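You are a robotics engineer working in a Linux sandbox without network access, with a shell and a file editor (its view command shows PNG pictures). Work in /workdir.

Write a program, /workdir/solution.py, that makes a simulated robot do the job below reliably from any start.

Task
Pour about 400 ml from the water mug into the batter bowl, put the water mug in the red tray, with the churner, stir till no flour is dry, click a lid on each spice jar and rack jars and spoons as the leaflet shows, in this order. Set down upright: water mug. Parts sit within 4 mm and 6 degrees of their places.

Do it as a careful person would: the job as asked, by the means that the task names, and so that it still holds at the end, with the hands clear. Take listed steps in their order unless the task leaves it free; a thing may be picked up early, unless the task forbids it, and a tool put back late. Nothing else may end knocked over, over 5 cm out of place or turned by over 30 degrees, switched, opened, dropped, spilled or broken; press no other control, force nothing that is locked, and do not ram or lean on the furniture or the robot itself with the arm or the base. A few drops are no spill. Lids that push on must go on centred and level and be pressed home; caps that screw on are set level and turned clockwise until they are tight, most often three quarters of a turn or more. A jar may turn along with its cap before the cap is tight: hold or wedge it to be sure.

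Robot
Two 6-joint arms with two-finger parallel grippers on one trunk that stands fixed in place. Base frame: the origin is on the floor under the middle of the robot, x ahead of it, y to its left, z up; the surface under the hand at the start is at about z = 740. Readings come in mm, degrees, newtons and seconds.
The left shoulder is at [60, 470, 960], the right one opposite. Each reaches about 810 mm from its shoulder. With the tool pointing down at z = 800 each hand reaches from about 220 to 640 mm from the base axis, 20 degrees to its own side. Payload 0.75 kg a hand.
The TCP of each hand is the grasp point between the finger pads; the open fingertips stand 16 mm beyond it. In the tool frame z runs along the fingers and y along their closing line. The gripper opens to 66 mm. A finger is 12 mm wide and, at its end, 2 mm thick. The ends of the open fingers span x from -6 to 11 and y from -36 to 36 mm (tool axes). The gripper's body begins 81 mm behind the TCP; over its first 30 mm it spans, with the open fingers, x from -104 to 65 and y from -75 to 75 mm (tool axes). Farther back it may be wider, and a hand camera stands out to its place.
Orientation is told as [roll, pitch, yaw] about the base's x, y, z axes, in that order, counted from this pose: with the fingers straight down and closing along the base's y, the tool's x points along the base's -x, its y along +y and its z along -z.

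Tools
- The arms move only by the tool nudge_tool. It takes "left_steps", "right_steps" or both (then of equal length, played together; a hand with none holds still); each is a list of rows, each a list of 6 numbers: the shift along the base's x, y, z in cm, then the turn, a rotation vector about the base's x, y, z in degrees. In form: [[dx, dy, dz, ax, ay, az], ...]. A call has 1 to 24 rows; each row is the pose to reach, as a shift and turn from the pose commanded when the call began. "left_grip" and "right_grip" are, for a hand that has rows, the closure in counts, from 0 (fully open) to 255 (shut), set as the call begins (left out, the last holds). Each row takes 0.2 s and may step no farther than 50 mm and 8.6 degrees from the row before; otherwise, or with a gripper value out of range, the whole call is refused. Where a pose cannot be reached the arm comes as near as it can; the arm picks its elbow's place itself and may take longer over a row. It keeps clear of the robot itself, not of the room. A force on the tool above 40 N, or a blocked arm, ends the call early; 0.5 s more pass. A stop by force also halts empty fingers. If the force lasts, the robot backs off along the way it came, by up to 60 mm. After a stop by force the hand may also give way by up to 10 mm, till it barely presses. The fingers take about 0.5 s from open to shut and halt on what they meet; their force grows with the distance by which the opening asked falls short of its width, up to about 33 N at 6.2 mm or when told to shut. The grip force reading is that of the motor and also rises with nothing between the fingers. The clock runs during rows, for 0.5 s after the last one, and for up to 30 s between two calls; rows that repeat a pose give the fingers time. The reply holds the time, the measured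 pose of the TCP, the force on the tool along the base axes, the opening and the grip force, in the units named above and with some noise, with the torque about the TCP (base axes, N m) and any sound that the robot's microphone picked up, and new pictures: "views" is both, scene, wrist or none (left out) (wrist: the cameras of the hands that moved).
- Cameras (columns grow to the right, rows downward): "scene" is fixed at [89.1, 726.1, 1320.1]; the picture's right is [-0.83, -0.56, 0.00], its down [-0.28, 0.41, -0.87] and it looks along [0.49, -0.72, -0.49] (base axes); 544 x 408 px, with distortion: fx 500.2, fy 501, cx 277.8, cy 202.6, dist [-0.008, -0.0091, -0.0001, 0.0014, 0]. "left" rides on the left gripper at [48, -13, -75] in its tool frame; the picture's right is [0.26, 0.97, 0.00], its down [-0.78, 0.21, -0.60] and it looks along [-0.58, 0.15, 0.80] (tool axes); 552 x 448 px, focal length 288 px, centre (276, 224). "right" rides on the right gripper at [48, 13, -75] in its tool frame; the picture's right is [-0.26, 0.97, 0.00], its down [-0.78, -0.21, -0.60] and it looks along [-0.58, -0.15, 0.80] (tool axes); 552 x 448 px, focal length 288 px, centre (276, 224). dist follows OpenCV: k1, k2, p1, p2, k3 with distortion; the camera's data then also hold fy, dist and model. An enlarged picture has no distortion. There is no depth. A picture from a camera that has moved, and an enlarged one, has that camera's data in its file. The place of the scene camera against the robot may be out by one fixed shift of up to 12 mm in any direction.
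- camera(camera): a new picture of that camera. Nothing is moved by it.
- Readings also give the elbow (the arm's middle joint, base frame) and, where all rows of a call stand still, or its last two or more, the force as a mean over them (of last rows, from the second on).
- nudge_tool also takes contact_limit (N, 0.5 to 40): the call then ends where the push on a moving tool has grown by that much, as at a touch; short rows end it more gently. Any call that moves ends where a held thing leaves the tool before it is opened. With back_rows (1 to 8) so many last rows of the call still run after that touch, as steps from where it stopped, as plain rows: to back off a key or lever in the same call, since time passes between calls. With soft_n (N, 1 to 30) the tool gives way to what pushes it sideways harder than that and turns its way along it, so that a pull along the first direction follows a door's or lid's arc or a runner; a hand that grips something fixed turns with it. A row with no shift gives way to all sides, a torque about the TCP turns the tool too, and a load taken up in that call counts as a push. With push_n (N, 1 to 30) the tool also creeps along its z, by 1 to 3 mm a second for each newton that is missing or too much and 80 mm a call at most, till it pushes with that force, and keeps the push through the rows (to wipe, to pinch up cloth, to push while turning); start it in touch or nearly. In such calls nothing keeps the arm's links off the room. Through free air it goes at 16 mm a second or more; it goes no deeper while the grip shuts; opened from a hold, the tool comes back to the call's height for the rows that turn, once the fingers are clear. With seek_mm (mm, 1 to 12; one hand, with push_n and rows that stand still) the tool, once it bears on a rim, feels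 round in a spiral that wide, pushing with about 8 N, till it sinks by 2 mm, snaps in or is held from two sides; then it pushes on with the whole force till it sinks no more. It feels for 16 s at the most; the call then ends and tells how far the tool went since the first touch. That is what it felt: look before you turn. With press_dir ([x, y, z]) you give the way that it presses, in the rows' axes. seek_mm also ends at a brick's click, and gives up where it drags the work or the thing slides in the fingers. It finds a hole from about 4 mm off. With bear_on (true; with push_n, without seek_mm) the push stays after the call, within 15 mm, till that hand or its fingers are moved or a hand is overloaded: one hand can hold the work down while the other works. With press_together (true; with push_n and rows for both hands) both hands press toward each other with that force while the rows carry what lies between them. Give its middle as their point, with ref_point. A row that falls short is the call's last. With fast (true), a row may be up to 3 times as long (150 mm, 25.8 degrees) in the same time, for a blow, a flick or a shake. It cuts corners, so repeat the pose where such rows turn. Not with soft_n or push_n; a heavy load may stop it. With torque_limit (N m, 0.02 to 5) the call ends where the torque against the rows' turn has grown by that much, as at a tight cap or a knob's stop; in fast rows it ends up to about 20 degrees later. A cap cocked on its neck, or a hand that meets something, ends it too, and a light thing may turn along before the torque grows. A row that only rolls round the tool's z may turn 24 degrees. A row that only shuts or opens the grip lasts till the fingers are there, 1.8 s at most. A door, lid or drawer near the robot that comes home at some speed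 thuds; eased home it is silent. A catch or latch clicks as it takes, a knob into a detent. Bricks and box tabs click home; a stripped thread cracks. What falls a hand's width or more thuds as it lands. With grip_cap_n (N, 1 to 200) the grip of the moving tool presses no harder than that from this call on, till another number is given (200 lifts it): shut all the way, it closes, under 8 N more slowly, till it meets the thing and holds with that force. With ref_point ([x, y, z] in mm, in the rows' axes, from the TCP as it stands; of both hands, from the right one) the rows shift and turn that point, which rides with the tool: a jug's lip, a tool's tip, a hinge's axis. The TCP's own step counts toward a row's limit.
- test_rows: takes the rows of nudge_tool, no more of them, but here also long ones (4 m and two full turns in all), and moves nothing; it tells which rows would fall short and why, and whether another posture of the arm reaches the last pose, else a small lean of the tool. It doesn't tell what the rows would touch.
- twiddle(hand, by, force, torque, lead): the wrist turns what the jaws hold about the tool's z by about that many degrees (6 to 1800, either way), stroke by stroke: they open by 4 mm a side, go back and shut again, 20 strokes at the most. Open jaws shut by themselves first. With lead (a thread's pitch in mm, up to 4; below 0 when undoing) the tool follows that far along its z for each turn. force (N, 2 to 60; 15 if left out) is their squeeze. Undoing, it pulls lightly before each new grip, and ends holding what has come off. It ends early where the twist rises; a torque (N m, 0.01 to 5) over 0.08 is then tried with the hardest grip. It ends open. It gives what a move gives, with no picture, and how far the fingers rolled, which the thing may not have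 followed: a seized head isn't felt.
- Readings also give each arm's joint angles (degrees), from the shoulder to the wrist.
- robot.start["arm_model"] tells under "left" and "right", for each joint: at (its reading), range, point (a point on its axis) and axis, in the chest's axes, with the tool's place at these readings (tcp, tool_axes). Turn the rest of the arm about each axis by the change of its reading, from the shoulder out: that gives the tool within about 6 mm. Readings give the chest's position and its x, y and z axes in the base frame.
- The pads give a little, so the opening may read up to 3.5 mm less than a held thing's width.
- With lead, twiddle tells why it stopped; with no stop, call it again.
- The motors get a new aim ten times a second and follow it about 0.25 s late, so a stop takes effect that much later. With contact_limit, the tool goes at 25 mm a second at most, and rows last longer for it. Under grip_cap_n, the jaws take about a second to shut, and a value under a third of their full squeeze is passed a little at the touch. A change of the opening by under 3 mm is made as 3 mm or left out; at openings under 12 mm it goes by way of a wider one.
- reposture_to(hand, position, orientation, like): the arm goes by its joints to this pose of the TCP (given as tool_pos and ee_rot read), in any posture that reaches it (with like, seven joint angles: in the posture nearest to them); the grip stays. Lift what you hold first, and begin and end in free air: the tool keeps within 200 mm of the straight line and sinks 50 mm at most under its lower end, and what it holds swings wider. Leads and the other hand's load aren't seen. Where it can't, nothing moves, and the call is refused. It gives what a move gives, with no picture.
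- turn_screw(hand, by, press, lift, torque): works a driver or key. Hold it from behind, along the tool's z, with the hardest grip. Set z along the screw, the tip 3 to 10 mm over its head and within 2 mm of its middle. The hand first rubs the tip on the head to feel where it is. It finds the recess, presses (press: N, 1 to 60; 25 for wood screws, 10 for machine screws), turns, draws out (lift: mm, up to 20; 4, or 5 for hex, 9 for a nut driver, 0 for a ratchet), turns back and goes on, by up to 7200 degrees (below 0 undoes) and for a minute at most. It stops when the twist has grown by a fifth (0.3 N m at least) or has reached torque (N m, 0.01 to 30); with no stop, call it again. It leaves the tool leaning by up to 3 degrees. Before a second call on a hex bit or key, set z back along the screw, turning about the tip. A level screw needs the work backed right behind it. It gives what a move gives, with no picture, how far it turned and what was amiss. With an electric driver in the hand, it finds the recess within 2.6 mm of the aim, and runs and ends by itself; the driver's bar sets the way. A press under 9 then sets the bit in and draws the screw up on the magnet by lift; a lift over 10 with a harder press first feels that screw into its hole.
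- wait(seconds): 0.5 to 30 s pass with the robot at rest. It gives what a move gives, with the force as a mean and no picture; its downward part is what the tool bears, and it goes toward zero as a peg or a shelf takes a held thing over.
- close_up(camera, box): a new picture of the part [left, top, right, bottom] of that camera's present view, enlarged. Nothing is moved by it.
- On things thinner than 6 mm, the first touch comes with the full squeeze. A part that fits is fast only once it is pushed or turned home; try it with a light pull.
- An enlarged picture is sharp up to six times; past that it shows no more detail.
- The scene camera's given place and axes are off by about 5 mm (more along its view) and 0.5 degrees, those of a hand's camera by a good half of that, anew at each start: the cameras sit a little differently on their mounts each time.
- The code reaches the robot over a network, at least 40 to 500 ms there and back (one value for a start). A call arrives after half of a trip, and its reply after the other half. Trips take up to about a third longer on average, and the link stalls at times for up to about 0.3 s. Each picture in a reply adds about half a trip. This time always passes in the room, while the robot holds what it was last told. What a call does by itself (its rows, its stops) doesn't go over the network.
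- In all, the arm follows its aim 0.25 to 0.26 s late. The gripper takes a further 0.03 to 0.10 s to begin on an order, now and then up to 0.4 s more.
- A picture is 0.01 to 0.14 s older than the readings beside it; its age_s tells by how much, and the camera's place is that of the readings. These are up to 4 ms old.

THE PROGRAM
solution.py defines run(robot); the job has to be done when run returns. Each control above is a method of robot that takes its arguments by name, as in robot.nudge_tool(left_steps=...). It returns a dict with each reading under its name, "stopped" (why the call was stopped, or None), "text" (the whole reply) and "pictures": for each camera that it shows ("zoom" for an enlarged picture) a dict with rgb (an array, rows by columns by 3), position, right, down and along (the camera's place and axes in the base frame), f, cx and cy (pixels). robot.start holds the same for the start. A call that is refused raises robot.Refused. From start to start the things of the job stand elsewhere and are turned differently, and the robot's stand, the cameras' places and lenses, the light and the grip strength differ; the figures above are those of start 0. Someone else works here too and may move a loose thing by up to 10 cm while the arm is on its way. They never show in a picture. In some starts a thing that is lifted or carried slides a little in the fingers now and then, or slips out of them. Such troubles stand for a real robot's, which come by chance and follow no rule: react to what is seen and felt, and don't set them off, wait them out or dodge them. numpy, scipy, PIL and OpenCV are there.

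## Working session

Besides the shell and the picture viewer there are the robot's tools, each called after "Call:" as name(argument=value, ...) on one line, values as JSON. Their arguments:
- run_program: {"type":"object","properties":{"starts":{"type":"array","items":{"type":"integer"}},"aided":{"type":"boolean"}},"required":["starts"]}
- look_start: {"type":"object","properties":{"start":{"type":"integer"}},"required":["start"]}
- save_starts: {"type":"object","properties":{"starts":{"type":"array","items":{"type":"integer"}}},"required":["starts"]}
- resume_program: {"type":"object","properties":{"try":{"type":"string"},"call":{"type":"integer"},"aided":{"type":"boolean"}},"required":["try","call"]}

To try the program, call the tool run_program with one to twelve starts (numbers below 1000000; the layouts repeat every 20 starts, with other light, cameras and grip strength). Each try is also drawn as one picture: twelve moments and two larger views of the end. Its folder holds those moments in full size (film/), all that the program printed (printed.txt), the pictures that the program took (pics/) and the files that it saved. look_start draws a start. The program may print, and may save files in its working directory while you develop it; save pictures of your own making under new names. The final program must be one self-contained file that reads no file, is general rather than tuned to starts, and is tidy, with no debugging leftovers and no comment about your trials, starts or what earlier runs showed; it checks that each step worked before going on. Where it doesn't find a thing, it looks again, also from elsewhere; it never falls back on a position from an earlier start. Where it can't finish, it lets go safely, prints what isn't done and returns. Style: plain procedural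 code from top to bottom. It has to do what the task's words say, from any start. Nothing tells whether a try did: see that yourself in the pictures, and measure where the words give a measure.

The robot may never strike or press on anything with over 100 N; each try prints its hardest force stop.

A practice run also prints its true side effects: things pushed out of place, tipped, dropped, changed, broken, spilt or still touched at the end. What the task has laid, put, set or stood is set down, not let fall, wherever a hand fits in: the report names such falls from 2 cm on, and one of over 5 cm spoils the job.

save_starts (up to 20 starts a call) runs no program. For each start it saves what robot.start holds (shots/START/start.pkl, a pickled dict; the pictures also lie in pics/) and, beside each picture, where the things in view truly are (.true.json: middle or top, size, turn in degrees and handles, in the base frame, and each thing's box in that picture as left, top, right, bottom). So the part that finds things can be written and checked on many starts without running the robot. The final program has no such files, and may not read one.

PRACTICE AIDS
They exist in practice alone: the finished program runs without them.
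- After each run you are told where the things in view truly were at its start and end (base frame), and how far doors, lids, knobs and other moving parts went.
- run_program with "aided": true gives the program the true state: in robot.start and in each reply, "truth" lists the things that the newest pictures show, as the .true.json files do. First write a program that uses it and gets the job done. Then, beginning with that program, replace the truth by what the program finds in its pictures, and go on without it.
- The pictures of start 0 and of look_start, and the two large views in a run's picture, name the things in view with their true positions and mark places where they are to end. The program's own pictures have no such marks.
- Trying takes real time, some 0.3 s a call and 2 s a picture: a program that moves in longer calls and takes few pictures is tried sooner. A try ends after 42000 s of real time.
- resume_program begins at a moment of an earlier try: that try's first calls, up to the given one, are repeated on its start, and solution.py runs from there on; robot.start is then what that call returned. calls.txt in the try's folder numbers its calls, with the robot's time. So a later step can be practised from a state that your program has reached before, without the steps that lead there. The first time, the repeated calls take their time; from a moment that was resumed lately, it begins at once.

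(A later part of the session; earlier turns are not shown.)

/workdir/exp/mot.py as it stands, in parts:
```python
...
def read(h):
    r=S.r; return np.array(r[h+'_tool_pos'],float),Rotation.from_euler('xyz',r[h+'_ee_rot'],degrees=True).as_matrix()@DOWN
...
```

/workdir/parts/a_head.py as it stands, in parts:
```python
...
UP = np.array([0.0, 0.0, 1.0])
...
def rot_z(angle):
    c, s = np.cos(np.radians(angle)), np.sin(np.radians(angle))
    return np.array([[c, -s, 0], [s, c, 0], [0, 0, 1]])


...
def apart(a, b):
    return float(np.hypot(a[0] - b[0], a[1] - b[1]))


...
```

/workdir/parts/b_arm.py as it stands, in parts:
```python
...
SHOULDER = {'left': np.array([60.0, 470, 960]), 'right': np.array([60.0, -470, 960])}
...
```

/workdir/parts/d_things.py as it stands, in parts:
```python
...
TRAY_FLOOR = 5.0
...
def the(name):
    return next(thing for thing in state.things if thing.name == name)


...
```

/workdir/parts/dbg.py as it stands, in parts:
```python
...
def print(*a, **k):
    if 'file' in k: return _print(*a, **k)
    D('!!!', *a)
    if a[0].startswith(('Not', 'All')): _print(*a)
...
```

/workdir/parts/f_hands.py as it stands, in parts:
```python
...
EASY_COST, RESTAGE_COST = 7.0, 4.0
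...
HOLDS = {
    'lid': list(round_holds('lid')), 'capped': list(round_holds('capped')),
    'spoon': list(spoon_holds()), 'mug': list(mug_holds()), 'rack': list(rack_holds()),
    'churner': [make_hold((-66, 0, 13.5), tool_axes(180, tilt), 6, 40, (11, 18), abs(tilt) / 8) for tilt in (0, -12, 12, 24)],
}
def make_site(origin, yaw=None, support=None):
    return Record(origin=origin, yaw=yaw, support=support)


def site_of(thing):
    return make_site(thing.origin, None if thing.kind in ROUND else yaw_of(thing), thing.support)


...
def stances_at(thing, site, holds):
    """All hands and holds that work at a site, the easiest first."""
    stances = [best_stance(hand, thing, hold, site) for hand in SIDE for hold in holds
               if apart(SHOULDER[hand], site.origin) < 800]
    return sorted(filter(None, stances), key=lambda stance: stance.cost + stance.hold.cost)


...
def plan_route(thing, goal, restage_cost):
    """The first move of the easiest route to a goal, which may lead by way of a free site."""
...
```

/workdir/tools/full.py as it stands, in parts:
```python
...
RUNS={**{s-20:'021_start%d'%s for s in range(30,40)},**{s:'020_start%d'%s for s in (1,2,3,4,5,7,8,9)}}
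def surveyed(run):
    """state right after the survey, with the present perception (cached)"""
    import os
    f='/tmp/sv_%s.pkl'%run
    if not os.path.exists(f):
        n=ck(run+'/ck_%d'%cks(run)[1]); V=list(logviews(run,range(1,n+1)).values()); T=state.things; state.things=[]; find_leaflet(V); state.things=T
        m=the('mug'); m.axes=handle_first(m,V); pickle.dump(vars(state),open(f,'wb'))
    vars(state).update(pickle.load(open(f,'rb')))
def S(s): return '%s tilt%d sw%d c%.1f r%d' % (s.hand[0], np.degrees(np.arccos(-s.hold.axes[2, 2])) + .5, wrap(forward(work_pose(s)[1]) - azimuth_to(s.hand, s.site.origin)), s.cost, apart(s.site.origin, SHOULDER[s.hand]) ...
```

```bash
cd /workdir && cat parts/d_things.py
```

```text
# ------------------------------------------------------------------ things
# A thing's frame has its origin under its middle. Its x runs along a handle or
# a shaft; the rack's x runs toward the spoon slots and its y toward the back.
# The leaflet's origin is at the middle of its front edge, with x toward the back.

LID_RADIUS, LID_HEIGHT = 23.95, 14.5
JAR_RADIUS, JAR_HEIGHT = 21.0, 58.0
SPICE_RADIUS, SPICE_HEIGHT = 19.0, 42.7
CAPPED_HEIGHT = 61.0
MUG_RIM, MUG_HEIGHT = 42.3, 129.0
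MUG_HANDLE = np.array([(50.0, 113), (56, 113), (62, 112), (69, 108), (73, 99), (73, 85), (73, 72), (73, 59)])  # x and height
BOWL_RIM, BOWL_HEIGHT = 92.0, 81.0
RACK_TOP, RACK_FLOOR = 28.0, 14.0
TRAY_FLOOR = 5.0
SHAFT_HEIGHT = 15.5
LEAFLET_HALF, LEAFLET_HEIGHT, LEAFLET_LEAN = 215.0, 275.0, 0.42
HOLES = {name: np.array([-119.0 + 64 * (n % 3), 40.0 - 68 * (n // 3)]) for n, name in enumerate(SPICES)}
LABEL = np.array([26.4, 6.1, 0])
SLOTS = (np.array([74.5, 0.0]), np.array([128.0, 0.0]))
CHURNER_ENDS = {-1: ((-114, 9), (-104, 15.5)), 1: ((114, 13), (111, 15.5))}  # rings: x and radius
SPOON_RIM = np.array([[-59, 0, 13.5], [-56, 11, 14.3], [-46.5, 19, 14.3], [-35, 22.5, 14.3], [-24, 23, 14.2], [-12, 20, 15.5],
                      [-2, 14, 18], [10, 10.7, 22.5], [25, 8.8, 26.7], [40, 7.7, 30], [54, 6.7, 33.3], [60, 0, 34]])

# Patches that make up the look of each kind from above: weight, colour (None: the thing's own),
# height, a core box (x from, x to, half width) and the range of distances from that box.
PATCHES = {
    'leaflet': [(1, 'china', 2, 2, 16, LEAFLET_HALF, 0, 1), (-1, 'china', 2, -14, -3, LEAFLET_HALF, 0, 1)],
    'rack': [(1, 'teak', 25, -155, 155, 68, 0, 1), (-1, 'teak', 25, -159, 159, 72, 6, 18)],
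    'tray': [(1, 'red', 3, -30, 30, 30, 0, 20), (-1, 'red', 3, -30, 30, 30, 28, 38)],
    'bowl': [(0.6, 'flour', 14, 0, 0, 0, 0, 42), (-0.3, 'flour', 14, 0, 0, 0, 60, 75),
             (-0.8, 'table', 80, 0, 0, 0, 87, 92), (0.8, 'table', 80, 0, 0, 0, 95, 100)],
    'mug': [(1, 'mug', 128, 0, 0, 0, 0, 37), (-1, 'mug', 128, 0, 0, 0, 46, 54)],
    'churner': [(0.8, 'wood', 15, -80, 80, 0, 0, 6), (-0.8, 'wood', 15, -100, 100, 0, 20, 26)]
    + [patch for x in (-99, 99) for patch in ((-0.3, 'table', 15, x, x, 0, 0, 14), (0.3, 'table', 15, x, x, 0, 19, 24))],
    'jar': [(1, None, 34, 0, 0, 0, 0, 17), (-1, None, 34, 0, 0, 0, 33, 41)],
    'spoon': [(0.5, 'china', 12, -30, -25, 0, 0, 19), (0.5, 'china', 26, 12, 50, 0, 0, 5),
              (-0.5, 'china', 12, -34, -25, 0, 27, 33), (-0.5, 'china', 26, 20, 52, 0, 13, 19)],
}
for kind, top in (('lid', LID_HEIGHT), ('capped', CAPPED_HEIGHT)):
    PATCHES[kind] = [(1, 'steel', top, 0, 0, 0, 0, 21), (-1, 'steel', top, 0, 0, 0, 27, 33),
                     (-0.2, 'table', top, 0, 0, 0, 0, 21), (0.2, 'table', top, 0, 0, 0, 27, 33)]
SEARCH_TURNS = {'leaflet': np.arange(-24, 25, 1.5), 'rack': np.arange(-120, -59, 2), 'tray': np.arange(0, 90, 6),
                'churner': np.arange(0, 180, 2), 'spoon': np.arange(0, 360, 5)}
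# Room that each kind takes up: core box (x from, x to, y from, y to), margin round it, height.
BULK = {
    'rack': [(-159, 47, -72, 72, 0, RACK_TOP), (47, 159, -72, 72, 0, 20)],
    'tray': [(-44, 44, -44, 44, 14, 10)], 'bowl': [(0, 0, 0, 0, BOWL_RIM, BOWL_HEIGHT)],
    'mug': [(0, 0, 0, 0, MUG_RIM, MUG_HEIGHT), (0, 76, 0, 0, 6, 121)],
    'churner': [(-105, 105, 0, 0, 9, 25), (-99, -99, 0, 0, 16, 31), (92, 99, 0, 0, 16, 31)],
    'jar': [(0, 0, 0, 0, JAR_RADIUS, JAR_HEIGHT)], 'capped': [(0, 0, 0, 0, LID_RADIUS, CAPPED_HEIGHT)],
    'lid': [(0, 0, 0, 0, LID_RADIUS, LID_HEIGHT)],
    'spoon': [(-36, -24, 0, 0, 23, 18), (0, 52, 0, 0, 8, 36)],
}
EDGE_NOISE = {'lid': 0.3, 'capped': 0.4, 'rack': 0.4, 'mug': 0.6, 'jar': 0.7, 'spoon': 0.9, 'tray': 1.2, 'churner': 1.2}
# Blur moves all edges of a thing out or in together, so that part of a misfit counts little.
BLUR_SHARE = 0.8
CELL = 2.5


def to_world(thing, points):
    return thing.origin + np.asarray(points, float) @ thing.axes.T


def to_local(thing, points):
    return (points - thing.origin) @ thing.axes


def yaw_of(thing):
    return heading(thing.axes[:, 0])


def things_of(kind):
    return [thing for thing in state.things if thing.kind == kind]


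def the(name):
    return next(thing for thing in state.things if thing.name == name)


def known_things(*but):
    return [thing for thing in state.things if thing.status == 'known' and not any(thing is other for other in but)]


def posed(thing, origin, axes):
    """A stand-in for a thing in another pose."""
    return Record(**{**vars(thing), 'origin': origin, 'axes': axes})


def part_points(x0, x1, y0, y1, margin, top):
    around = np.array([direction(angle) for angle in range(0, 360, 45)])
    return np.concatenate([np.array([x, y, z]) + margin * around for x in np.linspace(x0, x1, 1 + int((x1 - x0) / 30 + 0.9))
                           for y in np.linspace(y0, y1, 1 + int((y1 - y0) / 30 + 0.9)) for z in (0, top)])


def bulk_points(thing):
    """Points on the foot and the top of a thing, in its frame."""
    return np.concatenate([part_points(*part) for part in BULK[thing.kind]])


def box_distance(x, y, x0, x1, y0, y1):
    return np.hypot(x - np.clip(x, x0, x1), y - np.clip(y, y0, y1))


def side_distance(thing, points):
    """Distance of points from a thing as seen from above."""
    local = to_local(thing, points)
    return np.min([box_distance(local[..., 0], local[..., 1], *part[:4]) - part[4] for part in BULK[thing.kind]], 0)


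def plan_view(views, colour, height):
    """How much each table cell looks like a colour at this height, over all views."""
    grid = table_grid(CELL) + height * UP
    total, seen = np.zeros(grid.shape[:2]), np.zeros(grid.shape[:2])
    for view in views:
        pixels, rays = project(view, grid), view.place - grid
        weight = sample(view.free, pixels) * np.clip(2.5 * unit(rays)[..., 2] - 1, 0, 1)
        total += weight * sample(likeness(view.colour, colour), pixels)
        seen += weight
    return total / (seen + 0.1)


def search(thing, views, ruled_out):
    """The best match for a thing on the table, outside the known ones: score, place and yaw."""
    grid = table_grid(CELL)
    room = np.ones(grid.shape[:2], bool)
    for place in ruled_out:
        room &= length(grid - at(place, 0)) > 30
    if state.leaflet:
        local = to_local(state.leaflet, grid)
        room &= (local[..., 0] < -10) | (abs(local[..., 1]) > LEAFLET_HALF + 10)
    for other in known_things():
        if other is not thing.support and other.support is not thing:
            room &= side_distance(other, grid) > 8
    patches = PATCHES[thing.kind]
    maps = {key: plan_view(views, key[0] or thing.name, key[1]) for key in {patch[1:3] for patch in patches}}
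    reach = max(max(-patch[3], patch[4]) + patch[5] + patch[7] for patch in patches)
    x, y = np.mgrid[-reach // CELL:1 - -reach // CELL, -reach // CELL:1 - -reach // CELL] * CELL
    best = (-9, None, 0)
    for yaw in SEARCH_TURNS.get(thing.kind, [0]):
        u, v, _ = np.tensordot(rot_z(-yaw), [x, y, 0 * x], 1)
        kernels = dict.fromkeys(maps, 0)
        for weight, colour, height, x0, x1, half, inner, outer in patches:
            gap = box_distance(u, v, x0, x1, -half, half)
            patch = (gap >= inner) & (gap <= outer)
            kernels[colour, height] = kernels[colour, height] + weight * patch / patch.sum()
        score = room * sum(cv2.filter2D(maps[key], -1, kernels[key], borderType=cv2.BORDER_CONSTANT) for key in maps)
        cell = np.unravel_index(score.argmax(), score.shape)
        if score[cell] > best[0]:
            best = (score[cell], grid[cell], yaw)
    return best


# ---------------------------------------------------------------- outlines
# An outline is a list of pieces: colour inside, points, their tangents and outward directions.

def arc(colour, radius, height, angles, centre=(0, 0)):
    out = np.array([direction(angle) for angle in angles])
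    return colour, np.r_[centre, height] + radius * out, np.cross(UP, out), out


def line(colour, start, end, out, count):
    start, end = np.array(start, float), np.array(end, float)
    points = np.linspace(start, end, count + 2)[1:-1]
    return colour, points, np.tile(unit(end - start), (count, 1)), np.tile(np.array(out, float), (count, 1))


def rod(colour, start, end, radius, eye, count):
    """Both sides of a round bar as seen from the eye."""
    start, end = np.array(start, float), np.array(end, float)
    along = unit(end - start)
    toward = eye - start - along * ((eye - start) @ along)
    sine = min(radius / length(toward), 0.9)
    outs = [sine * unit(toward) + s * np.sqrt(1 - sine ** 2) * np.cross(along, unit(toward)) for s in (1, -1)]
    return [line(colour, start + radius * out, end + radius * out, out, count) for out in outs]


def round_end(colour, rings, end, eye):
    """The tip of a turned shaft that lies along x, as seen from the eye."""
    points = np.array([(x, radius * np.cos(a), SHAFT_HEIGHT + radius * np.sin(a))
                       for x, radius in rings for a in np.radians(np.arange(0, 360, 5))])
    ray = unit(points.mean(0) - eye)
    aside = unit(np.cross(ray, (end, 0, 0)))
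    outs = np.array([np.cos(a) * np.cross(aside, ray) + np.sin(a) * aside for a in np.radians(np.linspace(-45, 45, 7))])
    return colour, points[(points @ outs.T).argmax(0)], np.cross(ray, outs), outs


def outline(thing, eye):
    """The edges of a thing that show from the eye, all in the thing's frame."""
    around = np.arange(0, 360, 12)
    if thing.kind == 'lid':
        return [arc('steel', LID_RADIUS, LID_HEIGHT, around)]
    if thing.kind == 'bowl':
        return [arc(None, BOWL_RIM, BOWL_HEIGHT, around)]
    if thing.kind == 'capped':
        return [arc('steel', LID_RADIUS, CAPPED_HEIGHT, around)]
    if thing.kind == 'jar':
        if np.hypot(eye[0], eye[1]) < 0.3 * (eye[2] - SPICE_HEIGHT):
            return [arc(thing.name, SPICE_RADIUS, SPICE_HEIGHT, around)]
        return [arc(thing.name, SPICE_RADIUS, SPICE_HEIGHT, heading(eye) + np.linspace(105, 255, 16))] \
            + rod(thing.name, (0, 0, 24), (0, 0, 38), JAR_RADIUS, eye, 4)
    if thing.kind == 'mug':
        return [arc('rim', MUG_RIM, MUG_HEIGHT, np.arange(20, 341, 8))] + rod(None, (48, 0, 113), (68, 0, 112), 5.5, eye, 4)
    if thing.kind == 'tray':
        return [line('red', rot_z(a) @ (58, -40, 9), rot_z(a) @ (58, 40, 9), direction(a), 7) for a in range(0, 360, 90)]
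    if thing.kind == 'churner':
        return rod('wood', (-84, 0, SHAFT_HEIGHT), (76, 0, SHAFT_HEIGHT), 7.5, eye, 12) \
            + [round_end('wood', rings, end, eye) for end, rings in CHURNER_ENDS.items()]
    if thing.kind == 'spoon':
        corners = np.r_[SPOON_RIM, SPOON_RIM[-2::-1] * [1, -1, 1]]
        return [line('china', a, b, unit(np.cross(UP, b - a)), 2) for a, b in zip(corners, corners[1:])]
    pieces = [line('teak', (-159, 72, RACK_TOP), (47, 72, RACK_TOP), (0, 1, 0), 14)]
    for x, y in HOLES.values():
        a, b, c, d = np.array([x, y - 33, RACK_TOP]) + np.array([[-1, -1, 0], [1, -1, 0], [1, 1, 0], [-1, 1, 0]]) * LABEL
        pieces += [line('china', a, b, (0, -1, 0), 5), line('china', b, c, (1, 0, 0), 3), line('china', c, d, (0, 1, 0), 5)]
    return pieces


def trace(view, colour, points, tangents, outs, reach):
    """Look for an edge across each point of an outline: its pixel, the normal, and whether it was found."""
    pixels = project(view, points)
    normals = unit(project(view, points + 0.2 * tangents) - pixels)[:, ::-1] * [1, -1]
    normals *= np.sign(((project(view, points + 0.2 * outs) - pixels) * normals).sum(1))[:, None]
    steps = np.arange(-reach - 3, reach + 3.01, 0.5)
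    across = pixels[:, None] + steps[:, None] * normals[:, None]
    rgb = sample(view.rgb, across)
    contrast = np.pad(length(rgb[:, 2:] - rgb[:, :-2]), ((0, 0), (1, 1)))
    if colour:
        inside = likeness(sample(view.colour, across), colour)
        drop = inside[:, 2:-10] - inside[:, 10:-2]
    else:
        drop = contrast[:, 6:-6] / 25
    index = np.arange(len(points))
    peak = (drop * (1 - 0.4 * (steps[6:-6] / reach) ** 2)).argmax(1)
    found = drop[index, peak] > 0.2
    window = peak[:, None] + np.arange(3, 10)
    peak = window[index, contrast[index[:, None], window].argmax(1)]
    before, top, after = (contrast[index, peak + k] for k in (-1, 0, 1))
    offset = steps[peak] + 0.5 * np.clip(0.5 * (before - after) / np.minimum(before - 2 * top + after, -1e-6), -1, 1)
    edges = pixels + offset[:, None] * normals
    return edges, normals, found & (sample(view.free, edges) > 0.99)


def edge_misfit(view, points, edges, normals):
    """Pixels from projected points to their edges, and how that changes as each point moves."""
    seen = (points - view.place) @ view.axes
    slope = np.c_[normals, -(normals * seen[:, :2]).sum(1) / seen[:, 2]] * view.f / seen[:, 2:]
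    return ((project(view, points) - edges) * normals).sum(1), slope @ view.axes.T


def shows_past(view, vessel, points):
    """Which points a jar or the mug leaves in sight."""
    radius, top = BULK[vessel.kind][0][4:]
    rays = view.place - points
    nearest = ((vessel.origin - points) * rays)[..., :2].sum(-1) / np.maximum((rays[..., :2] ** 2).sum(-1), 1)
    over_top = (vessel.origin[2] + top - points[..., 2]) / np.maximum(rays[..., 2], 1)
    passing = points + np.clip(nearest, 0, np.maximum(over_top, 0))[..., None] * rays - vessel.origin
    return (over_top <= 0) | (length(passing[..., :2]) > radius + 2)


def in_sight(view, thing, points):
    """Which points of a thing show in a view, with no jar or mug in front of them."""
    shown = shows(view, points)
    for other in known_things():
        if other.kind in ('jar', 'capped', 'mug') and other.number != thing.number:
            shown &= shows_past(view, other, points)
    return shown


def sight(view, thing, spread, reaches=(8, 4, 2.5), pivot=np.zeros(3)):
    """Fit a thing's outline to one view. It may shift (mm) along its axes and turn about a pivot by about `spread`."""
    fit = Record(origin=thing.origin, axes=thing.axes, thing=thing)
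    change = np.zeros(6)
    prior = np.maximum(np.array(spread, float), 1e-3) ** -2
    for reach in reaches:
        pieces = outline(thing, to_local(fit, view.place))
        local = np.concatenate([piece[1] for piece in pieces])
        shown = in_sight(view, thing, to_world(fit, local))
        if shown.sum() < 10:
            return None
        traced = [trace(view, colour, to_world(fit, p), t @ fit.axes.T, o @ fit.axes.T, reach if colour else min(reach, 3))
                  for colour, p, t, o in pieces]
        edges, normals, found = (np.concatenate(part) for part in zip(*traced))
        found &= shown
        for _ in range(3):
            misfit, slope = edge_misfit(view, to_world(fit, local), edges, normals)
            slope = slope @ fit.axes
            rows = np.c_[slope, np.radians(np.cross(local - pivot, slope))]
            weighted = rows.T * found / (1 + (3 * misfit / reach) ** 2)
            change = change - np.linalg.solve(weighted @ rows + np.diag(prior), weighted @ misfit + prior * change)
            fit.axes = thing.axes @ turn(change[3:])
            fit.origin = to_world(thing, pivot + change[:3]) - fit.axes @ pivot
    good = found & (abs(misfit) < 0.6 + 2 * EDGE_NOISE[thing.kind])
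    fit.local, fit.edges, fit.normals = local[good], edges[good], normals[good]
    fit.shown, fit.match = shown.mean(), good.sum() / shown.sum()
    return fit


def convincing(fit):
    return fit is not None and fit.match > 0.6 and fit.shown * fit.match > {'rack': 0.15, 'tray': 0.3}.get(fit.thing.kind, 0.45)


def loosen(thing, shift, yaw):
    """Forget where a thing is to within this much."""
    index = 34 + 3 * thing.number + np.arange(3)
    state.spread[index, index] += np.array([shift, shift, yaw]) ** 2


def absorb(views):
    """Refine the arms' errors and the things' places by the sightings in these views."""
    prior = np.linalg.inv(state.spread)
    moved = np.zeros(len(prior))
    jitter = np.diag(np.array([0.4] * 3 + [np.radians(0.08)] * 3) ** -2)
    for width in (8, 4, 2, 1.2):
        information, pull = prior.copy(), prior @ moved
        for view in views:
            rows, misfits, weights = [], [], []
            for fit in view.sightings:
                points = to_world(fit.thing, fit.local)
                misfit, slope = edge_misfit(view, points, fit.edges, fit.normals)
                row = np.zeros((len(points), 6 + len(prior)))
                row[:, :6] = -np.c_[slope, np.cross(points - view.place, slope)]
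                row[:, 40 + 3 * fit.thing.number:][:, :3] = \
                    np.c_[slope[:, :2], np.radians(np.cross(points - fit.thing.origin, slope)[:, 2])]
                noise = EDGE_NOISE[fit.thing.kind]
                misfit -= BLUR_SHARE * misfit.mean()
                rows.append(row - BLUR_SHARE * row.mean(0))
                misfits.append(misfit)
                weights.append(0.3 / noise ** 2 / (1 + (misfit / (width * 2 * noise)) ** 2))
            if not rows:
                continue
            rows = np.concatenate(rows)
            rows[:, 6:][:, error_slice(view.hand)] = rows[:, :6] @ camera_slopes(view)
            weighted = rows.T * np.concatenate(weights)
            square, push = weighted @ rows, weighted @ np.concatenate(misfits)
            share = square[6:, :6] @ np.linalg.inv(square[:6, :6] + jitter)
            information += square[6:, 6:] - share @ square[:6, 6:]
            pull += push[6:] - share @ push[:6]
        step = -np.linalg.solve(information, pull)
        moved += step
        adjust_errors(step, views)
        for thing, (x, y, yaw) in zip(state.things, step[34:].reshape(-1, 3)):
            thing.origin, thing.axes = thing.origin + [x, y, 0], rot_z(yaw) @ thing.axes
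    state.spread = np.linalg.inv(information)


def list_things():
    """Each thing is 'lost' till its place is 'known'; it may then be 'held', and a lid on its jar is 'used'."""
    names = [(kind, kind) for kind in ('rack', 'tray', 'bowl', 'mug', 'churner')] + [('jar', name) for name in SPICES] \
        + [('spoon', 'spoon %d' % n) for n in (1, 2)] + [('lid', 'lid %d' % n) for n in range(1, 7)]
    state.things = [Record(number=number, kind=kind, name=name, origin=at((0, 0), 0), axes=np.eye(3),
                           status='lost', support=None, home=None, snapped=False) for number, (kind, name) in enumerate(names)]


def sightings_of(thing, views, shift):
    fits = [sight(view, thing, (shift, shift, shift / 2, 0, 0, shift / 2)) for view in views
            if thing.kind != 'bowl' and unit(view.place - thing.origin)[2] > 0.5]
    return [fit for fit in fits if convincing(fit)]


def match_rim(views, origin, reach, step):
    """Search near a place for the faint rim of the glass bowl: how clearly it shows, and where the bowl stands."""
    shifts = np.arange(-reach, reach + 0.1, step)
    places = origin + np.stack(np.meshgrid(shifts, shifts, [0]), -1).reshape(-1, 1, 3)
    outs = np.array([direction(angle) for angle in range(0, 360, 3)])
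    total, count = 0, 20
    for view in views:
        rings = [places + (BOWL_RIM + out) * outs + (BOWL_HEIGHT - 2) * UP for out in (-0.7, 1.3, 3, 5)]
        rim, edge, near, far = (sample(view.rgb, project(view, ring)) for ring in rings)
        shown = shows(view, rings[1])
        total = total + ((np.minimum(length(rim - edge), 14) - np.minimum(length(near - far), 14)) * shown).sum(1)
        count = count + shown.sum(1)
    return (total / count).max(), places[(total / count).argmax(), 0]


def head_first(churner, views):
    """The churner's axes with x toward its head, the end that is fluted."""
    roughness = {}
    for end in (1, -1):
        patch = to_world(churner, [[(end * x, y, 26) for y in np.linspace(-9, 9, 19)] for x in (96, 100, 104)])
        looks = [sample(view.colour, project(view, patch))[..., 2].mean(0) for view in views
                 if shows(view, patch).all() and unit(view.place - patch[1, 9])[2] > 0.7]
        roughness[end] = np.mean([abs(np.diff(look[::2], 2)).mean() for look in looks] or [np.nan])
    return churner.axes @ rot_z(180 if roughness[-1] > roughness[1] else 0)


def handle_first(mug, views):
    """The mug's axes with x toward its handle: a bar that differs from what lies on both its sides."""
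    yaws = np.arange(0, 360, 3)
    points = mug.origin + MUG_HANDLE[:, :1] * np.array([direction(yaw) for yaw in yaws])[:, None] + MUG_HANDLE[:, 1:] * UP
    total, count = np.zeros(len(yaws)), 12
    for view in views:
        if unit(view.place - mug.origin)[2] > 0.5:
            aside = 10 * unit(np.cross(np.gradient(points, axis=1), points - view.place))
            bar, left, right = (sample(view.colour, project(view, points + k * aside)) * [3, 3, 1] for k in (0, 1, -1))
            to_left, to_right, between = np.minimum(length(np.array([bar - left, bar - right, left - right])), 0.6)
            shown = shows(view, points + aside) & shows(view, points - aside) & shows_past(view, mug, points)
            total, count = total + ((np.minimum(to_left, to_right) - between / 2) * shown).sum(1), count + shown.sum(1)
    return rot_z(yaws[(total / count).argmax()])


def place_things(views):
    """Search the views for all lost things. Gives those that were found."""
    lost = [thing for thing in state.things if thing.status == 'lost']
    for thing in lost:
        ruled_out = []
        if thing.kind == 'bowl' and thing.home:
            clarity, place = match_rim([view for view in views if unit(view.place - thing.origin)[2] > 0.7][:3]
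                                       or views[:1], thing.origin, 110, 2)
            if clarity > 1.8:
                thing.origin, thing.status = place, 'known'
        while thing.status == 'lost' and len(ruled_out) < 3:
            score, place, yaw = search(thing, views, ruled_out)
            if score < 0.22:
                break
            ruled_out.append(place)
            trial = posed(thing, place, rot_z(yaw))
            if thing.support and side_distance(thing.support, place) < 0:
                trial.origin = at(place, thing.origin[2] - TABLE)
            else:
                trial.support = None
            if thing.kind == 'mug':
                trial.axes = handle_first(trial, views)
            if thing.kind == 'bowl' or sightings_of(trial, views, 8):
                thing.origin, thing.support, thing.status = trial.origin, trial.support, 'known'
                thing.axes = head_first(trial, views) if thing.kind == 'churner' else trial.axes
    return [thing for thing in lost if thing.status == 'known']


def find_leaflet(views):
    state.leaflet = None
    score, place, yaw = search(Record(kind='leaflet', support=None), views, [])
    if score > 0.3:
        state.leaflet = Record(origin=place, axes=rot_z(yaw))


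def calibrate(views):
    """Find all things in the survey and fit the arms' errors and the places to it."""
    calibrate_roughly(views)
    for _ in range(2):
        list_things()
        find_leaflet(views)
        place_things(views)
        for shift in (8, 2):
            state.spread = np.diag(np.r_[np.tile(ERROR_SPREAD, 2), np.full(3 * len(state.things), 20)] ** 2)
            for view in views:
                view.sightings = [fit for thing in known_things() for fit in sightings_of(thing, [view], shift)]
            absorb(views)
```

```bash
cd /workdir && cat parts/g_batter.py; cat tools/full.py tools/ed.py tools/log.sh
```

```text
# ---------------------------------------------------------------- the batter

POUR, POUR_SHORT = 400.0, 35.0  # ml: what is asked, and how much less will still do
MUG_DEPTHS = np.arange(2.5, MUG_HEIGHT)
MUG_BORE = np.maximum(36.6 + 0.0165 * MUG_DEPTHS, 41.5 - 0.36 * (MUG_HEIGHT - MUG_DEPTHS))
FLOW_HEAD = 3.0  # how far the water stands over the lip when it has all but stopped running
PINCH_GIVE = 2.5  # how much farther the mug tips than the fingers
STIR_RADIUS = 56.0
BATTER_LEVEL, BATTER_RADIUS = 42.0, 66.0


def water_up_to(level):
    return np.pi * np.sum(MUG_BORE ** 2 * np.clip(level - MUG_DEPTHS + 0.5, 0, 1)) / 1000


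def water_kept(tilt):
    """How much stays in the mug at a tilt."""
    c, s = np.cos(np.radians(tilt)), np.sin(np.radians(tilt))
    surface = np.max(MUG_DEPTHS * c - MUG_BORE * s) + FLOW_HEAD
    half_angle = np.arccos(np.clip((MUG_DEPTHS * c - surface) / s / MUG_BORE, -1, 1))
    return np.sum(MUG_BORE ** 2 * (half_angle - np.sin(2 * half_angle) / 2)) / 1000


def tilt_keeping(water):
    tilts = np.arange(88, 4.9, -0.5)
    return np.interp(water, [water_kept(tilt) for tilt in tilts], tilts, left=96)


def water_line(view, mug):
    """The height of the sharpest edge on the mug's far inner wall, and how sharp it is."""
    levels = np.arange(4, 120, 0.5)
    outs = np.array([direction(heading(mug.origin - view.place) + angle) for angle in range(-70, 71, 4)])
    wall = mug.origin + np.interp(levels, MUG_DEPTHS, MUG_BORE)[:, None, None] * outs + levels[:, None, None] * UP
    pixels = project(view, wall)
    inward = unit(pixels - project(view, wall + UP))
    logs = np.log(view.rgb + 4)
    steps = [sample(logs, pixels + k * inward) for k in (-6, -2, 2, 6)]
    edge = steps[2] - steps[1] - (steps[1] - steps[0] + steps[3] - steps[2]) / 2
    sharpness = length(np.mean(np.clip(edge, -0.15, 0.15) * shows(view, wall)[..., None], axis=1))
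    return levels[sharpness.argmax()], sharpness.max()


def water_in_mug():
    """Measure the water in the standing mug, from more sides till two looks agree."""
    mug, levels = the('mug'), []
    hand = nearer_hand(mug.origin)
    set_gap(hand, FULL_GAP)
    for swerve, tilt in ((0, 5), (30, 6), (-30, 6), (0, 14), (20, 20), (-20, 20), (0, 28)):
        q = eye_pose(hand, mug.origin + 120 * UP, 175, azimuth_to(hand, mug.origin) + swerve, tilt)
        if strain(q) == np.inf or path_clearance(hand, [q]) < 15:
            continue
        travel(hand, q)
        view = take_view(hand)
        if not measure(view, mug):
            if levels:
                continue
            lose(mug)
        level, _ = water_line(enlarge(view, mug.origin + 100 * UP, 55), mug)
        agreeing = [other for other in levels if abs(other - level) < 4]
        if agreeing:
            return water_up_to(np.mean(agreeing + [level]))
        levels.append(level)
    raise Trouble('the water in the mug could not be measured')


def pour_pose(stance, tilt):
    """The mug's pose while pouring. Its foot stays over the bowl as long as water could run down its wall."""
    outward = azimuth_to(stance.hand, the('bowl').origin)
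    middle, way = the('bowl').origin - stance.nearer * direction(outward), outward - 85 * stance.hold.side
    ahead = np.interp(tilt, [0, 25, 35, 45, 55, 65, 80], [-50, 0, 12, 17, 5, -20, -30])
    angle = np.radians(max(tilt, 1))
    height = max(92 + min((ahead + 98) / np.tan(angle), MUG_HEIGHT * np.cos(angle)), 118)
    height += np.interp(tilt, [0, 25, 60, 80], [30, 11, 5, 0])
    frame = rot_z(way) @ rot_y(tilt)
    return at(middle + ahead * direction(way), height) - frame @ [MUG_RIM, 0, MUG_HEIGHT], frame @ stance.hold.lip.T


def pour_strain(stance, last_tilt):
    """How awkward the pour is with this hold."""
    hand, hold = stance.hand, stance.hold
    poses = [pour_pose(stance, tilt) for tilt in np.linspace(0, last_tilt, 14)]
    path = np.array(joint_path(hand, [(origin + axes @ hold.point, axes @ hold.axes) for origin, axes in poses], np.zeros(6)))
    if not all(map(within_limits, path)) or abs(np.diff(path, axis=0)).max() > 30 or abs(path[:, 3]).max() > 130:
        return np.inf
    points = np.concatenate(arm_points(hand, path, 5) + tuple(origin + bulk_points(the('mug')) @ axes.T for origin, axes in poses))
    if clearance(points, known_things(the('mug'), the('bowl'))) < 10:
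        return np.inf
    return max(0, 45 - path[:, 2].min()) / 7 + max(0, 20 - abs(path[:, 4]).min()) / 5


def tip_mug(stance, water, rest):
    """Bring the mug over the bowl, tip it till only the rest of its water is left, and right it again."""
    hand = stance.hand
    first = max(tilt_keeping(water) - 12, 2)
    last = tilt_keeping(rest) - PINCH_GIVE

    def path(tilts):
        return joint_path(hand, [carry_pose(hand, *pour_pose(stance, tilt)) for tilt in tilts], state.arms[hand].q)

    # This far out the shoulder can hold the full mug but not lift it, so it only sinks.
    start = np.array(path(np.arange(0, first, 2)))
    start[:, 1] = np.minimum.accumulate(start[::-1, 1])[::-1]
    travel(hand, start[0])
    check_load(hand)
    state.pours += 1
    follow(hand, start)
    for tilts in (np.arange(first, last, 1.6), [last] * 5, [last] * 4, np.linspace(last, 0, 24)[1:]):
        follow(hand, path(tilts))
    check_load(hand)


def mug_stance():
    """The hold that serves best to take the mug and to pour. `nearer` is off the bowl's middle."""
    mug, choices = the('mug'), []
    for pick in stances_at(mug, site_of(mug), HOLDS['mug']):
        swerve = abs(wrap(forward(work_pose(pick)[1]) - azimuth_to(pick.hand, mug.origin)))
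        if swerve < 30:
            cost = pick.cost + pick.hold.cost + swerve / 10
            for nearer in (0, 12, 24):
                stance = Record(**vars(pick), nearer=nearer)
                choices.append((cost + nearer / 14 + pour_strain(stance, 88), stance))
    cost, stance = min(choices, key=lambda choice: choice[0], default=(np.inf, None))
    if cost == np.inf:
        raise Trouble('no hold of the mug reaches over the bowl')
    return stance


def pour():
    """Pour what is still missing, set the mug down and measure what is left in it."""
    mug, bowl = the('mug'), the('bowl')
    need(mug, bowl)
    water = water_in_mug()
    state.water = state.water or water
    while state.water - water < POUR - POUR_SHORT and water > 10:
        if state.pours > 1:
            raise Trouble('only %d ml have been poured' % (state.water - water))
        stance = mug_stance()
        pick_up(mug, stance)
        watch(OTHER[stance.hand], bowl)
        tip_mug(stance, water, state.water - POUR)
        put_aside(stance.hand)
        water = water_in_mug()


def in_tray():
    return abs(to_local(the('tray'), the('mug').origin)[:2]).max() < 10


def look_at_tray():
    tray = the('tray')
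    hand = nearer_hand(tray.origin)
    inspect(hand, tray, at(tray.origin, 90), tool_axes(azimuth_to(hand, tray.origin), 30))


def mug_to_tray():
    mug, tray = the('mug'), the('tray')
    need(mug, tray)
    if not in_tray():
        look_at_tray()
        put = fetch(mug, make_site(tray.origin + TRAY_FLOOR * UP, None, tray))
        set_down(put)
        inspect(put.hand, mug, *work_pose(put))
        look_at_tray()
    if not in_tray():
        raise Trouble('the mug is off the middle of the tray')


def stir_poses(hand, places):
    """Tool poses that put the upright churner's tip at these places, each as radius, angle and height in the bowl."""
    bowl = the('bowl').origin
    axes = rot_z(azimuth_to(hand, bowl) + 180) @ rot_y(90)
    return [carry_pose(hand, at(bowl + radius * direction(angle), height) - axes @ [114, 0, SHAFT_HEIGHT], axes)
            for radius, angle, height in places]


def swirl(hand):
    """Stir outward from the middle, so that the head passes through all the floating flour."""
    turns = np.arange(0, 12, 1 / 14)
    radii = np.interp(turns, [0, 0.5, 5, 10, 12], [0, 12, 40, STIR_RADIUS, STIR_RADIUS])
    places = [(0, 0, 80), (0, 0, 50)] + list(zip(radii, 360 * turns, np.interp(radii, [45, 56], [28, 33]))) \
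        + [(35, 0, 36), (10, 0, 45), (0, 0, 70)]
    follow(hand, joint_path(hand, stir_poses(hand, places), state.arms[hand].q), in_touch=True)
    follow(hand, joint_path(hand, stir_poses(hand, [(0, 0, 70)] * 8 + [(0, 0, 90), (0, 0, 110)]), state.arms[hand].q))


def dry_flour(hand):
    """The share of the batter's surface that is still white."""
    bowl = the('bowl')
    set_gap(hand, FULL_GAP)
    spots = np.stack(np.meshgrid(*[np.arange(-BATTER_RADIUS, BATTER_RADIUS)] * 2, [BATTER_LEVEL]), -1)[:, :, 0]
    inside, shares = length(spots[..., :2]) < BATTER_RADIUS, []
    for swerve in (-20, 20):
        poses = [eye_pose(hand, at(bowl.origin, 45), 270, azimuth_to(hand, bowl.origin) + swerve, tilt) for tilt in range(0, 40, 6)]
        travel(hand, min(poses, key=lambda q: strain(q) + abs(q[1] + q[2] + q[4] - 180) / 10))
        view = take_view(hand)
        if not measure(view, bowl):
            lose(bowl)
        view = enlarge(view, at(bowl.origin, BATTER_LEVEL), 85)
        colours = sample(view.colour, project(view, bowl.origin + spots))
        white = (colours[..., 1] > -0.13) & (colours[..., 2] > 0.25) & inside & shows(view, bowl.origin + spots)
        shares.append(cv2.morphologyEx(white.astype(np.uint8), cv2.MORPH_OPEN, np.ones((3, 3))).sum() / inside.sum())
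    return min(shares)


def stir():
    churner, bowl = the('churner'), the('bowl')
    need(churner, bowl)
    picks = stances_at(churner, site_of(churner), HOLDS['churner'])
    picks = [pick for pick in picks if apart(SHOULDER[pick.hand], bowl.origin) < 745]
    if not picks:
        raise Trouble('no hand reaches both the churner and the bowl')
    hand = picks[0].hand
    pick_up(churner, picks[0])
    inspect(hand, bowl, at(bowl.origin, 60), tool_axes(azimuth_to(hand, bowl.origin), 42))
    travel(hand, joints_for(hand, *stir_poses(hand, [(0, 0, 110)])[0]))
    check_load(hand)
    swirl(hand)
    put_aside(hand)
    inspect(hand, churner, *work_pose(picks[0]))
    share = dry_flour(hand)
    if share > 0.01:
        raise Trouble('dry flour still covers %d%% of the batter' % round(100 * share))

# offline helpers with all parts
exec(open('/workdir/tools/off.py').read())
for _f in sorted(glob.glob('/workdir/parts/[e-z]_*.py')): exec(compile(open(_f).read(),_f,'exec'))
def pics(run,calls,first=0):
    st,log=pickle.load(open(f'/workdir/runs/{run}/log.pkl','rb'))
    return [list(dec(p)['rgb'][...,::-1] for p in log[c-1-first][2]['pictures'].values())[0] for c in calls]
def cks(run): return sorted(int(f.split('_')[-1][:-4]) for f in glob.glob('/workdir/runs/%s/ck_*'%run))
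def ck_at(run,call): return ck(run+'/ck_%d'%max(c for c in cks(run) if c<=call))
RUNS={**{s-20:'021_start%d'%s for s in range(30,40)},**{s:'020_start%d'%s for s in (1,2,3,4,5,7,8,9)}}
def surveyed(run):
    """state right after the survey, with the present perception (cached)"""
    import os
    f='/tmp/sv_%s.pkl'%run
    if not os.path.exists(f):
        n=ck(run+'/ck_%d'%cks(run)[1]); V=list(logviews(run,range(1,n+1)).values()); T=state.things; state.things=[]; find_leaflet(V); state.things=T
        m=the('mug'); m.axes=handle_first(m,V); pickle.dump(vars(state),open(f,'wb'))
    vars(state).update(pickle.load(open(f,'rb')))
def S(s): return '%s tilt%d sw%d c%.1f r%d' % (s.hand[0], np.degrees(np.arccos(-s.hold.axes[2, 2])) + .5, wrap(forward(work_pose(s)[1]) - azimuth_to(s.hand, s.site.origin)), s.cost, apart(s.site.origin, SHOULDER[s.hand])) if s else None
def sub(f,*pairs):
    f='/workdir/parts/'+f; s=open(f).read()
    for a,b in zip(pairs[::2],pairs[1::2]):
        assert s.count(a)==1,(f,s.count(a),a); s=s.replace(a,b)
    open(f,'w').write(s)
#!/bin/bash
# log.sh RUN from to
grep -av 'TEXT stops so far: [0-9]*, the hardest at [0-9]* N$' /workdir/runs/$1/dbg.txt | awk -F'[][]' -v a=$2 -v b=$3 '$2>=a && $2<=b' | sed 's/  */ /g; s/\[ /[/g; s/ \]/]/g' | cut -c1-${4:-170}
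```

```bash
cd /workdir && cat tools/off.py; cat /tmp/b.py; ls runs | grep -E '^02[0-3]' | tr '\n' ' '
```

```text
# offline helpers: exec this, then load(run)
import pickle,json,sys,glob,time
for _f in sorted(glob.glob('/workdir/parts/[a-c]_*.py'))+sorted(glob.glob('/workdir/parts/d_*.py')): exec(compile(open(_f).read(),_f,'exec'))
np.set_printoptions(precision=2, suppress=True, linewidth=200)
def dec(p): return dict(p,rgb=cv2.imdecode(p['rgb'],1)) if p['rgb'].ndim<3 else p
class Fake:
    def __init__(s,st): s.start=st
    def reposture_to(s,**k): return s.start
def load(run,limit=999):
    st,log=pickle.load(open(f'/workdir/runs/{run}/log.pkl','rb')); start_arms(Fake(st)); state.views=[]; state.things=[]; state.table_colour={}
    truth={}
    for t in st.get('truth',[]): truth[(t['name'],tuple(t.get('centre',t.get('top'))))]=t
    for n,k,r in log:
        if 'left_tool_pos' in r: take_readings(r)
        for t in r.get('truth',[]): truth[(t['name'],tuple(t.get('centre',t.get('top'))))]=t
        if n=='camera' and k['camera']!='scene' and len(state.views)<limit: state.views.append(make_view(k['camera'],dec(r['pictures'][k['camera']])))
    state.log=log
    return list(truth.values())
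def show(v,items=(),up=1,mask=False):
    im=np.clip(v.rgb,0,255); im=255*(im/255)**.8
    if mask: im=im+(1-v.free)[...,None]*[0,0,90]
    im=cv2.resize(np.clip(im,0,255).astype(np.uint8)[...,::-1],None,fx=up,fy=up,interpolation=cv2.INTER_CUBIC)
    for u,col,r in items:
        for x in u:
            if np.abs(x).max()<5000: cv2.circle(im,(int((x[0]*up-.5)*8),int((x[1]*up-.5)*8)),int(r*8),col,-1,cv2.LINE_AA,3)
    return im
def sheet(ims,cols,name='view/a.png',s=1):
    H=max(i.shape[0] for i in ims); W=max(i.shape[1] for i in ims); o=np.zeros((-(-len(ims)//cols)*H,cols*W,3),np.uint8)
    for k,i in enumerate(ims): o[k//cols*H:k//cols*H+i.shape[0],k%cols*W:k%cols*W+i.shape[1]]=i
    cv2.imwrite('/workdir/'+name,cv2.resize(o,None,fx=s,fy=s,interpolation=cv2.INTER_AREA))
def ck(path):
    n,d=pickle.load(open('/workdir/runs/'+path+'.pkl','rb')); vars(state).update(d); return n
def logviews(run,calls=None,first=0):
    st,log=pickle.load(open(f'/workdir/runs/{run}/log.pkl','rb')); V={}
    for i,(n,k,r) in enumerate(log):
        if 'left_tool_pos' in r: take_readings(r)
        if calls is None or first+i+1 in calls:
            for h,p in (r.get('pictures') or {}).items():
                if h in SIDE: V[first+i+1]=make_view(h,dec(p))
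    return V
def over(v,t,f=None,**k):
    it=[(project(v,to_world(t,np.concatenate([p[1] for p in outline(t,to_local(t,v.place))]))),(255,0,0),1)]
    return show(v,it+([(f.edges,(0,0,255),1)] if f else []),**k)
exec(open('/workdir/tools/full.py').read())
np.set_printoptions(precision=1)
class Stop(Exception): pass
def pick_up(t,s): o.append('move %s %s'%(t.name,S(s))); globals()['cur']=t
def set_down(s): cur.origin=s.site.origin; cur.axes=rot_z(s.yaw); o.append('to %s'%to_local(the('rack'),cur.origin)[:2].round())
def grip(t,s): o.append('drag '+S(s)+' h%.1f'%s.hold.cost); raise Stop()
_twr=turn_within_reach
def turn_within_reach(sp): pass
for L in sorted(RUNS):
    surveyed(RUNS[L]); rack=the('rack'); t=time.time()
    o=[]
    for j in things_of('lid'): j.status='used'
    for j in things_of('jar'): j.kind='capped'
    try: draw_rack_near()
    except Stop: pass
    except Trouble as e: o.append(str(e))
    for j in things_of('capped'): j.origin=rack_site(HOLES[j.name]).origin; j.support=rack
    for sp,slot in zip(sorted(things_of('spoon'), key=lambda spoon: spoon.origin[0]), SLOTS):
        s='r%d psi%d c%.1f'%(apart(sp.origin,SHOULDER['right']),wrap(yaw_of(sp)-180-azimuth_to('right',sp.origin)),pick_cost(sp,0))
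        for _ in range(3):
            angles = [angle for angle in (-70, -50, -30, 30, 50, 70) if push_path(sp, angle)]
            angle = min(angles + [0], key=lambda angle: pick_cost(sp, angle) + (3 if angle else 0))
            if pick_cost(sp, 0) > 20 and angles: angle = min(angles, key=lambda angle: pick_cost(sp, angle))
            if not angle: break
            foot=to_world(sp,SPOON_FOOT); sp.origin=foot+rot_z(angle)@(sp.origin-foot); sp.axes=rot_z(angle)@sp.axes; s+=' >%d c%.1f'%(angle,pick_cost(sp,0))
        if '>' in s or pick_cost(sp,0)>5: o.append(s)
        g=slot_site(slot); sp.origin=g.origin; sp.axes=rot_z(g.yaw); sp.support=rack
    print(L,' | '.join(o),'%.0fs'%(time.time()-t))
020_start1 020_start2 020_start3 020_start4 020_start5 020_start7 020_start8 020_start9 021_start30 021_start31 021_start32 021_start33 021_start34 021_start35 021_start36 021_start37 021_start38 021_start39 022_start9 023_start40 023_start41 023_start42 023_start43 023_start44 023_start45 023_start46 023_start47 023_start48 023_start49 023_start51 023_start57 
```

```bash
cd /workdir && sed -i "s|^RUNS=.*|RUNS={**{s-20:'021_start%d'%s for s in range(30,40)},**{s:'020_start%d'%s for s in (1,2,3,4,5,7,8,9)},0:'023_start40',6:'023_start46'}|" tools/full.py && cat > /tmp/c.py <<'E'
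exec(open('/workdir/tools/full.py').read())
np.set_printoptions(precision=0)
for L in sorted(RUNS):
    surveyed(RUNS[L]); ch,bowl,mug,tray=the('churner'),the('bowl'),the('mug'),the('tray')
    o=[]
    for stage in (0,1):
        if stage:
            pick,put=plan_route(mug,make_site(tray.origin+TRAY_FLOOR*UP,None,tray),RESTAGE_COST)
            o.append('mug %s -> %s %s'%(S(pick),S(put),put and put.site.support is tray))
            mug.origin=tray.origin+5*UP; mug.axes=rot_z(put.yaw) if put else mug.axes
        picks=stances_at(ch,site_of(ch),HOLDS['churner'])
        o.append(str([S(p)+' b%d'%apart(SHOULDER[p.hand],bowl.origin) for p in picks if apart(SHOULDER[p.hand],bowl.origin)<745][:1]))
    print(L,' | '.join(o))
E
python /tmp/c.py
```

```text
0 ['l tilt0 sw-51 c0.1 r517 b694'] | mug l tilt36 sw8 c0.1 r533 -> l tilt36 sw16 c1.5 r706 True | ['l tilt0 sw-51 c0.1 r517 b694']
1 [] | mug l tilt14 sw-5 c0.0 r432 -> l tilt14 sw-8 c0.0 r607 True | []
2 ['l tilt12 sw-48 c0.2 r540 b705'] | mug l tilt14 sw2 c0.0 r472 -> l tilt14 sw32 c0.6 r629 True | ['l tilt12 sw-48 c0.2 r540 b705']
3 ['l tilt0 sw-57 c0.4 r415 b637'] | mug l tilt36 sw1 c0.7 r460 -> l tilt36 sw16 c1.3 r707 True | ['l tilt0 sw-57 c0.4 r415 b637']
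4 ['l tilt12 sw-46 c1.6 r478 b617'] | mug l tilt14 sw-8 c0.0 r449 -> l tilt14 sw-32 c0.5 r632 True | ['l tilt12 sw-46 c1.6 r478 b617']
5 ['l tilt0 sw-30 c0.1 r463 b685'] | mug l tilt31 sw3 c0.0 r509 -> l tilt31 sw16 c0.8 r685 True | ['l tilt0 sw-30 c0.1 r463 b685']
6 ['l tilt0 sw-47 c0.1 r490 b687'] | mug l tilt20 sw14 c0.0 r405 -> l tilt20 sw8 c0.0 r635 True | ['l tilt0 sw-47 c0.1 r490 b687']
7 ['l tilt0 sw-39 c0.1 r466 b657'] | mug l tilt26 sw-4 c0.0 r451 -> l tilt26 sw-8 c0.0 r658 True | ['l tilt0 sw-39 c0.1 r466 b657']
8 ['l tilt0 sw-44 c0.1 r455 b630'] | mug l tilt31 sw-1 c0.0 r457 -> l tilt31 sw-16 c0.1 r677 True | ['l tilt0 sw-44 c0.1 r455 b630']
9 ['l tilt0 sw-51 c0.2 r435 b630'] | mug l tilt31 sw2 c0.1 r480 -> l tilt31 sw15 c1.0 r683 True | ['l tilt0 sw-51 c0.2 r435 b630']
10 ['l tilt0 sw-30 c0.1 r468 b645'] | mug l tilt20 sw3 c0.0 r512 -> l tilt20 sw16 c0.0 r646 True | ['l tilt0 sw-30 c0.1 r468 b645']
11 ['l tilt0 sw-61 c0.2 r395 b616'] | mug l tilt14 sw-2 c0.0 r456 -> l tilt14 sw0 c0.0 r591 True | ['l tilt0 sw-61 c0.2 r395 b616']
12 ['l tilt0 sw-51 c0.2 r439 b605'] | mug l tilt14 sw-8 c0.0 r430 -> l tilt14 sw0 c0.0 r570 True | ['l tilt0 sw-51 c0.2 r439 b605']
13 ['l tilt0 sw-51 c0.2 r494 b619'] | mug l tilt20 sw11 c0.0 r442 -> l tilt20 sw24 c0.1 r639 True | ['l tilt0 sw-51 c0.2 r494 b619']
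14 ['l tilt0 sw-46 c0.1 r461 b708'] | mug l tilt31 sw9 c0.0 r497 -> l tilt31 sw16 c0.9 r686 True | ['l tilt0 sw-46 c0.1 r461 b708']
15 ['l tilt0 sw-65 c0.2 r424 b607'] | mug l tilt14 sw-13 c0.0 r476 -> l tilt14 sw-16 c0.0 r622 True | ['l tilt0 sw-65 c0.2 r424 b607']
16 ['l tilt0 sw-28 c0.1 r493 b685'] | mug l tilt42 sw-125 c1.6 r447 -> l tilt42 sw-16 c1.1 r722 True | ['l tilt0 sw-28 c0.1 r493 b685']
17 [] | mug l tilt20 sw-8 c0.0 r414 -> l tilt20 sw-24 c0.6 r652 True | []
18 [] | mug l tilt14 sw-6 c0.0 r412 -> l tilt14 sw-16 c0.0 r615 True | []
19 ['l tilt0 sw-53 c0.2 r463 b639'] | mug l tilt36 sw5 c0.0 r530 -> l tilt36 sw16 c0.6 r701 True | ['l tilt0 sw-53 c0.2 r463 b639']
```

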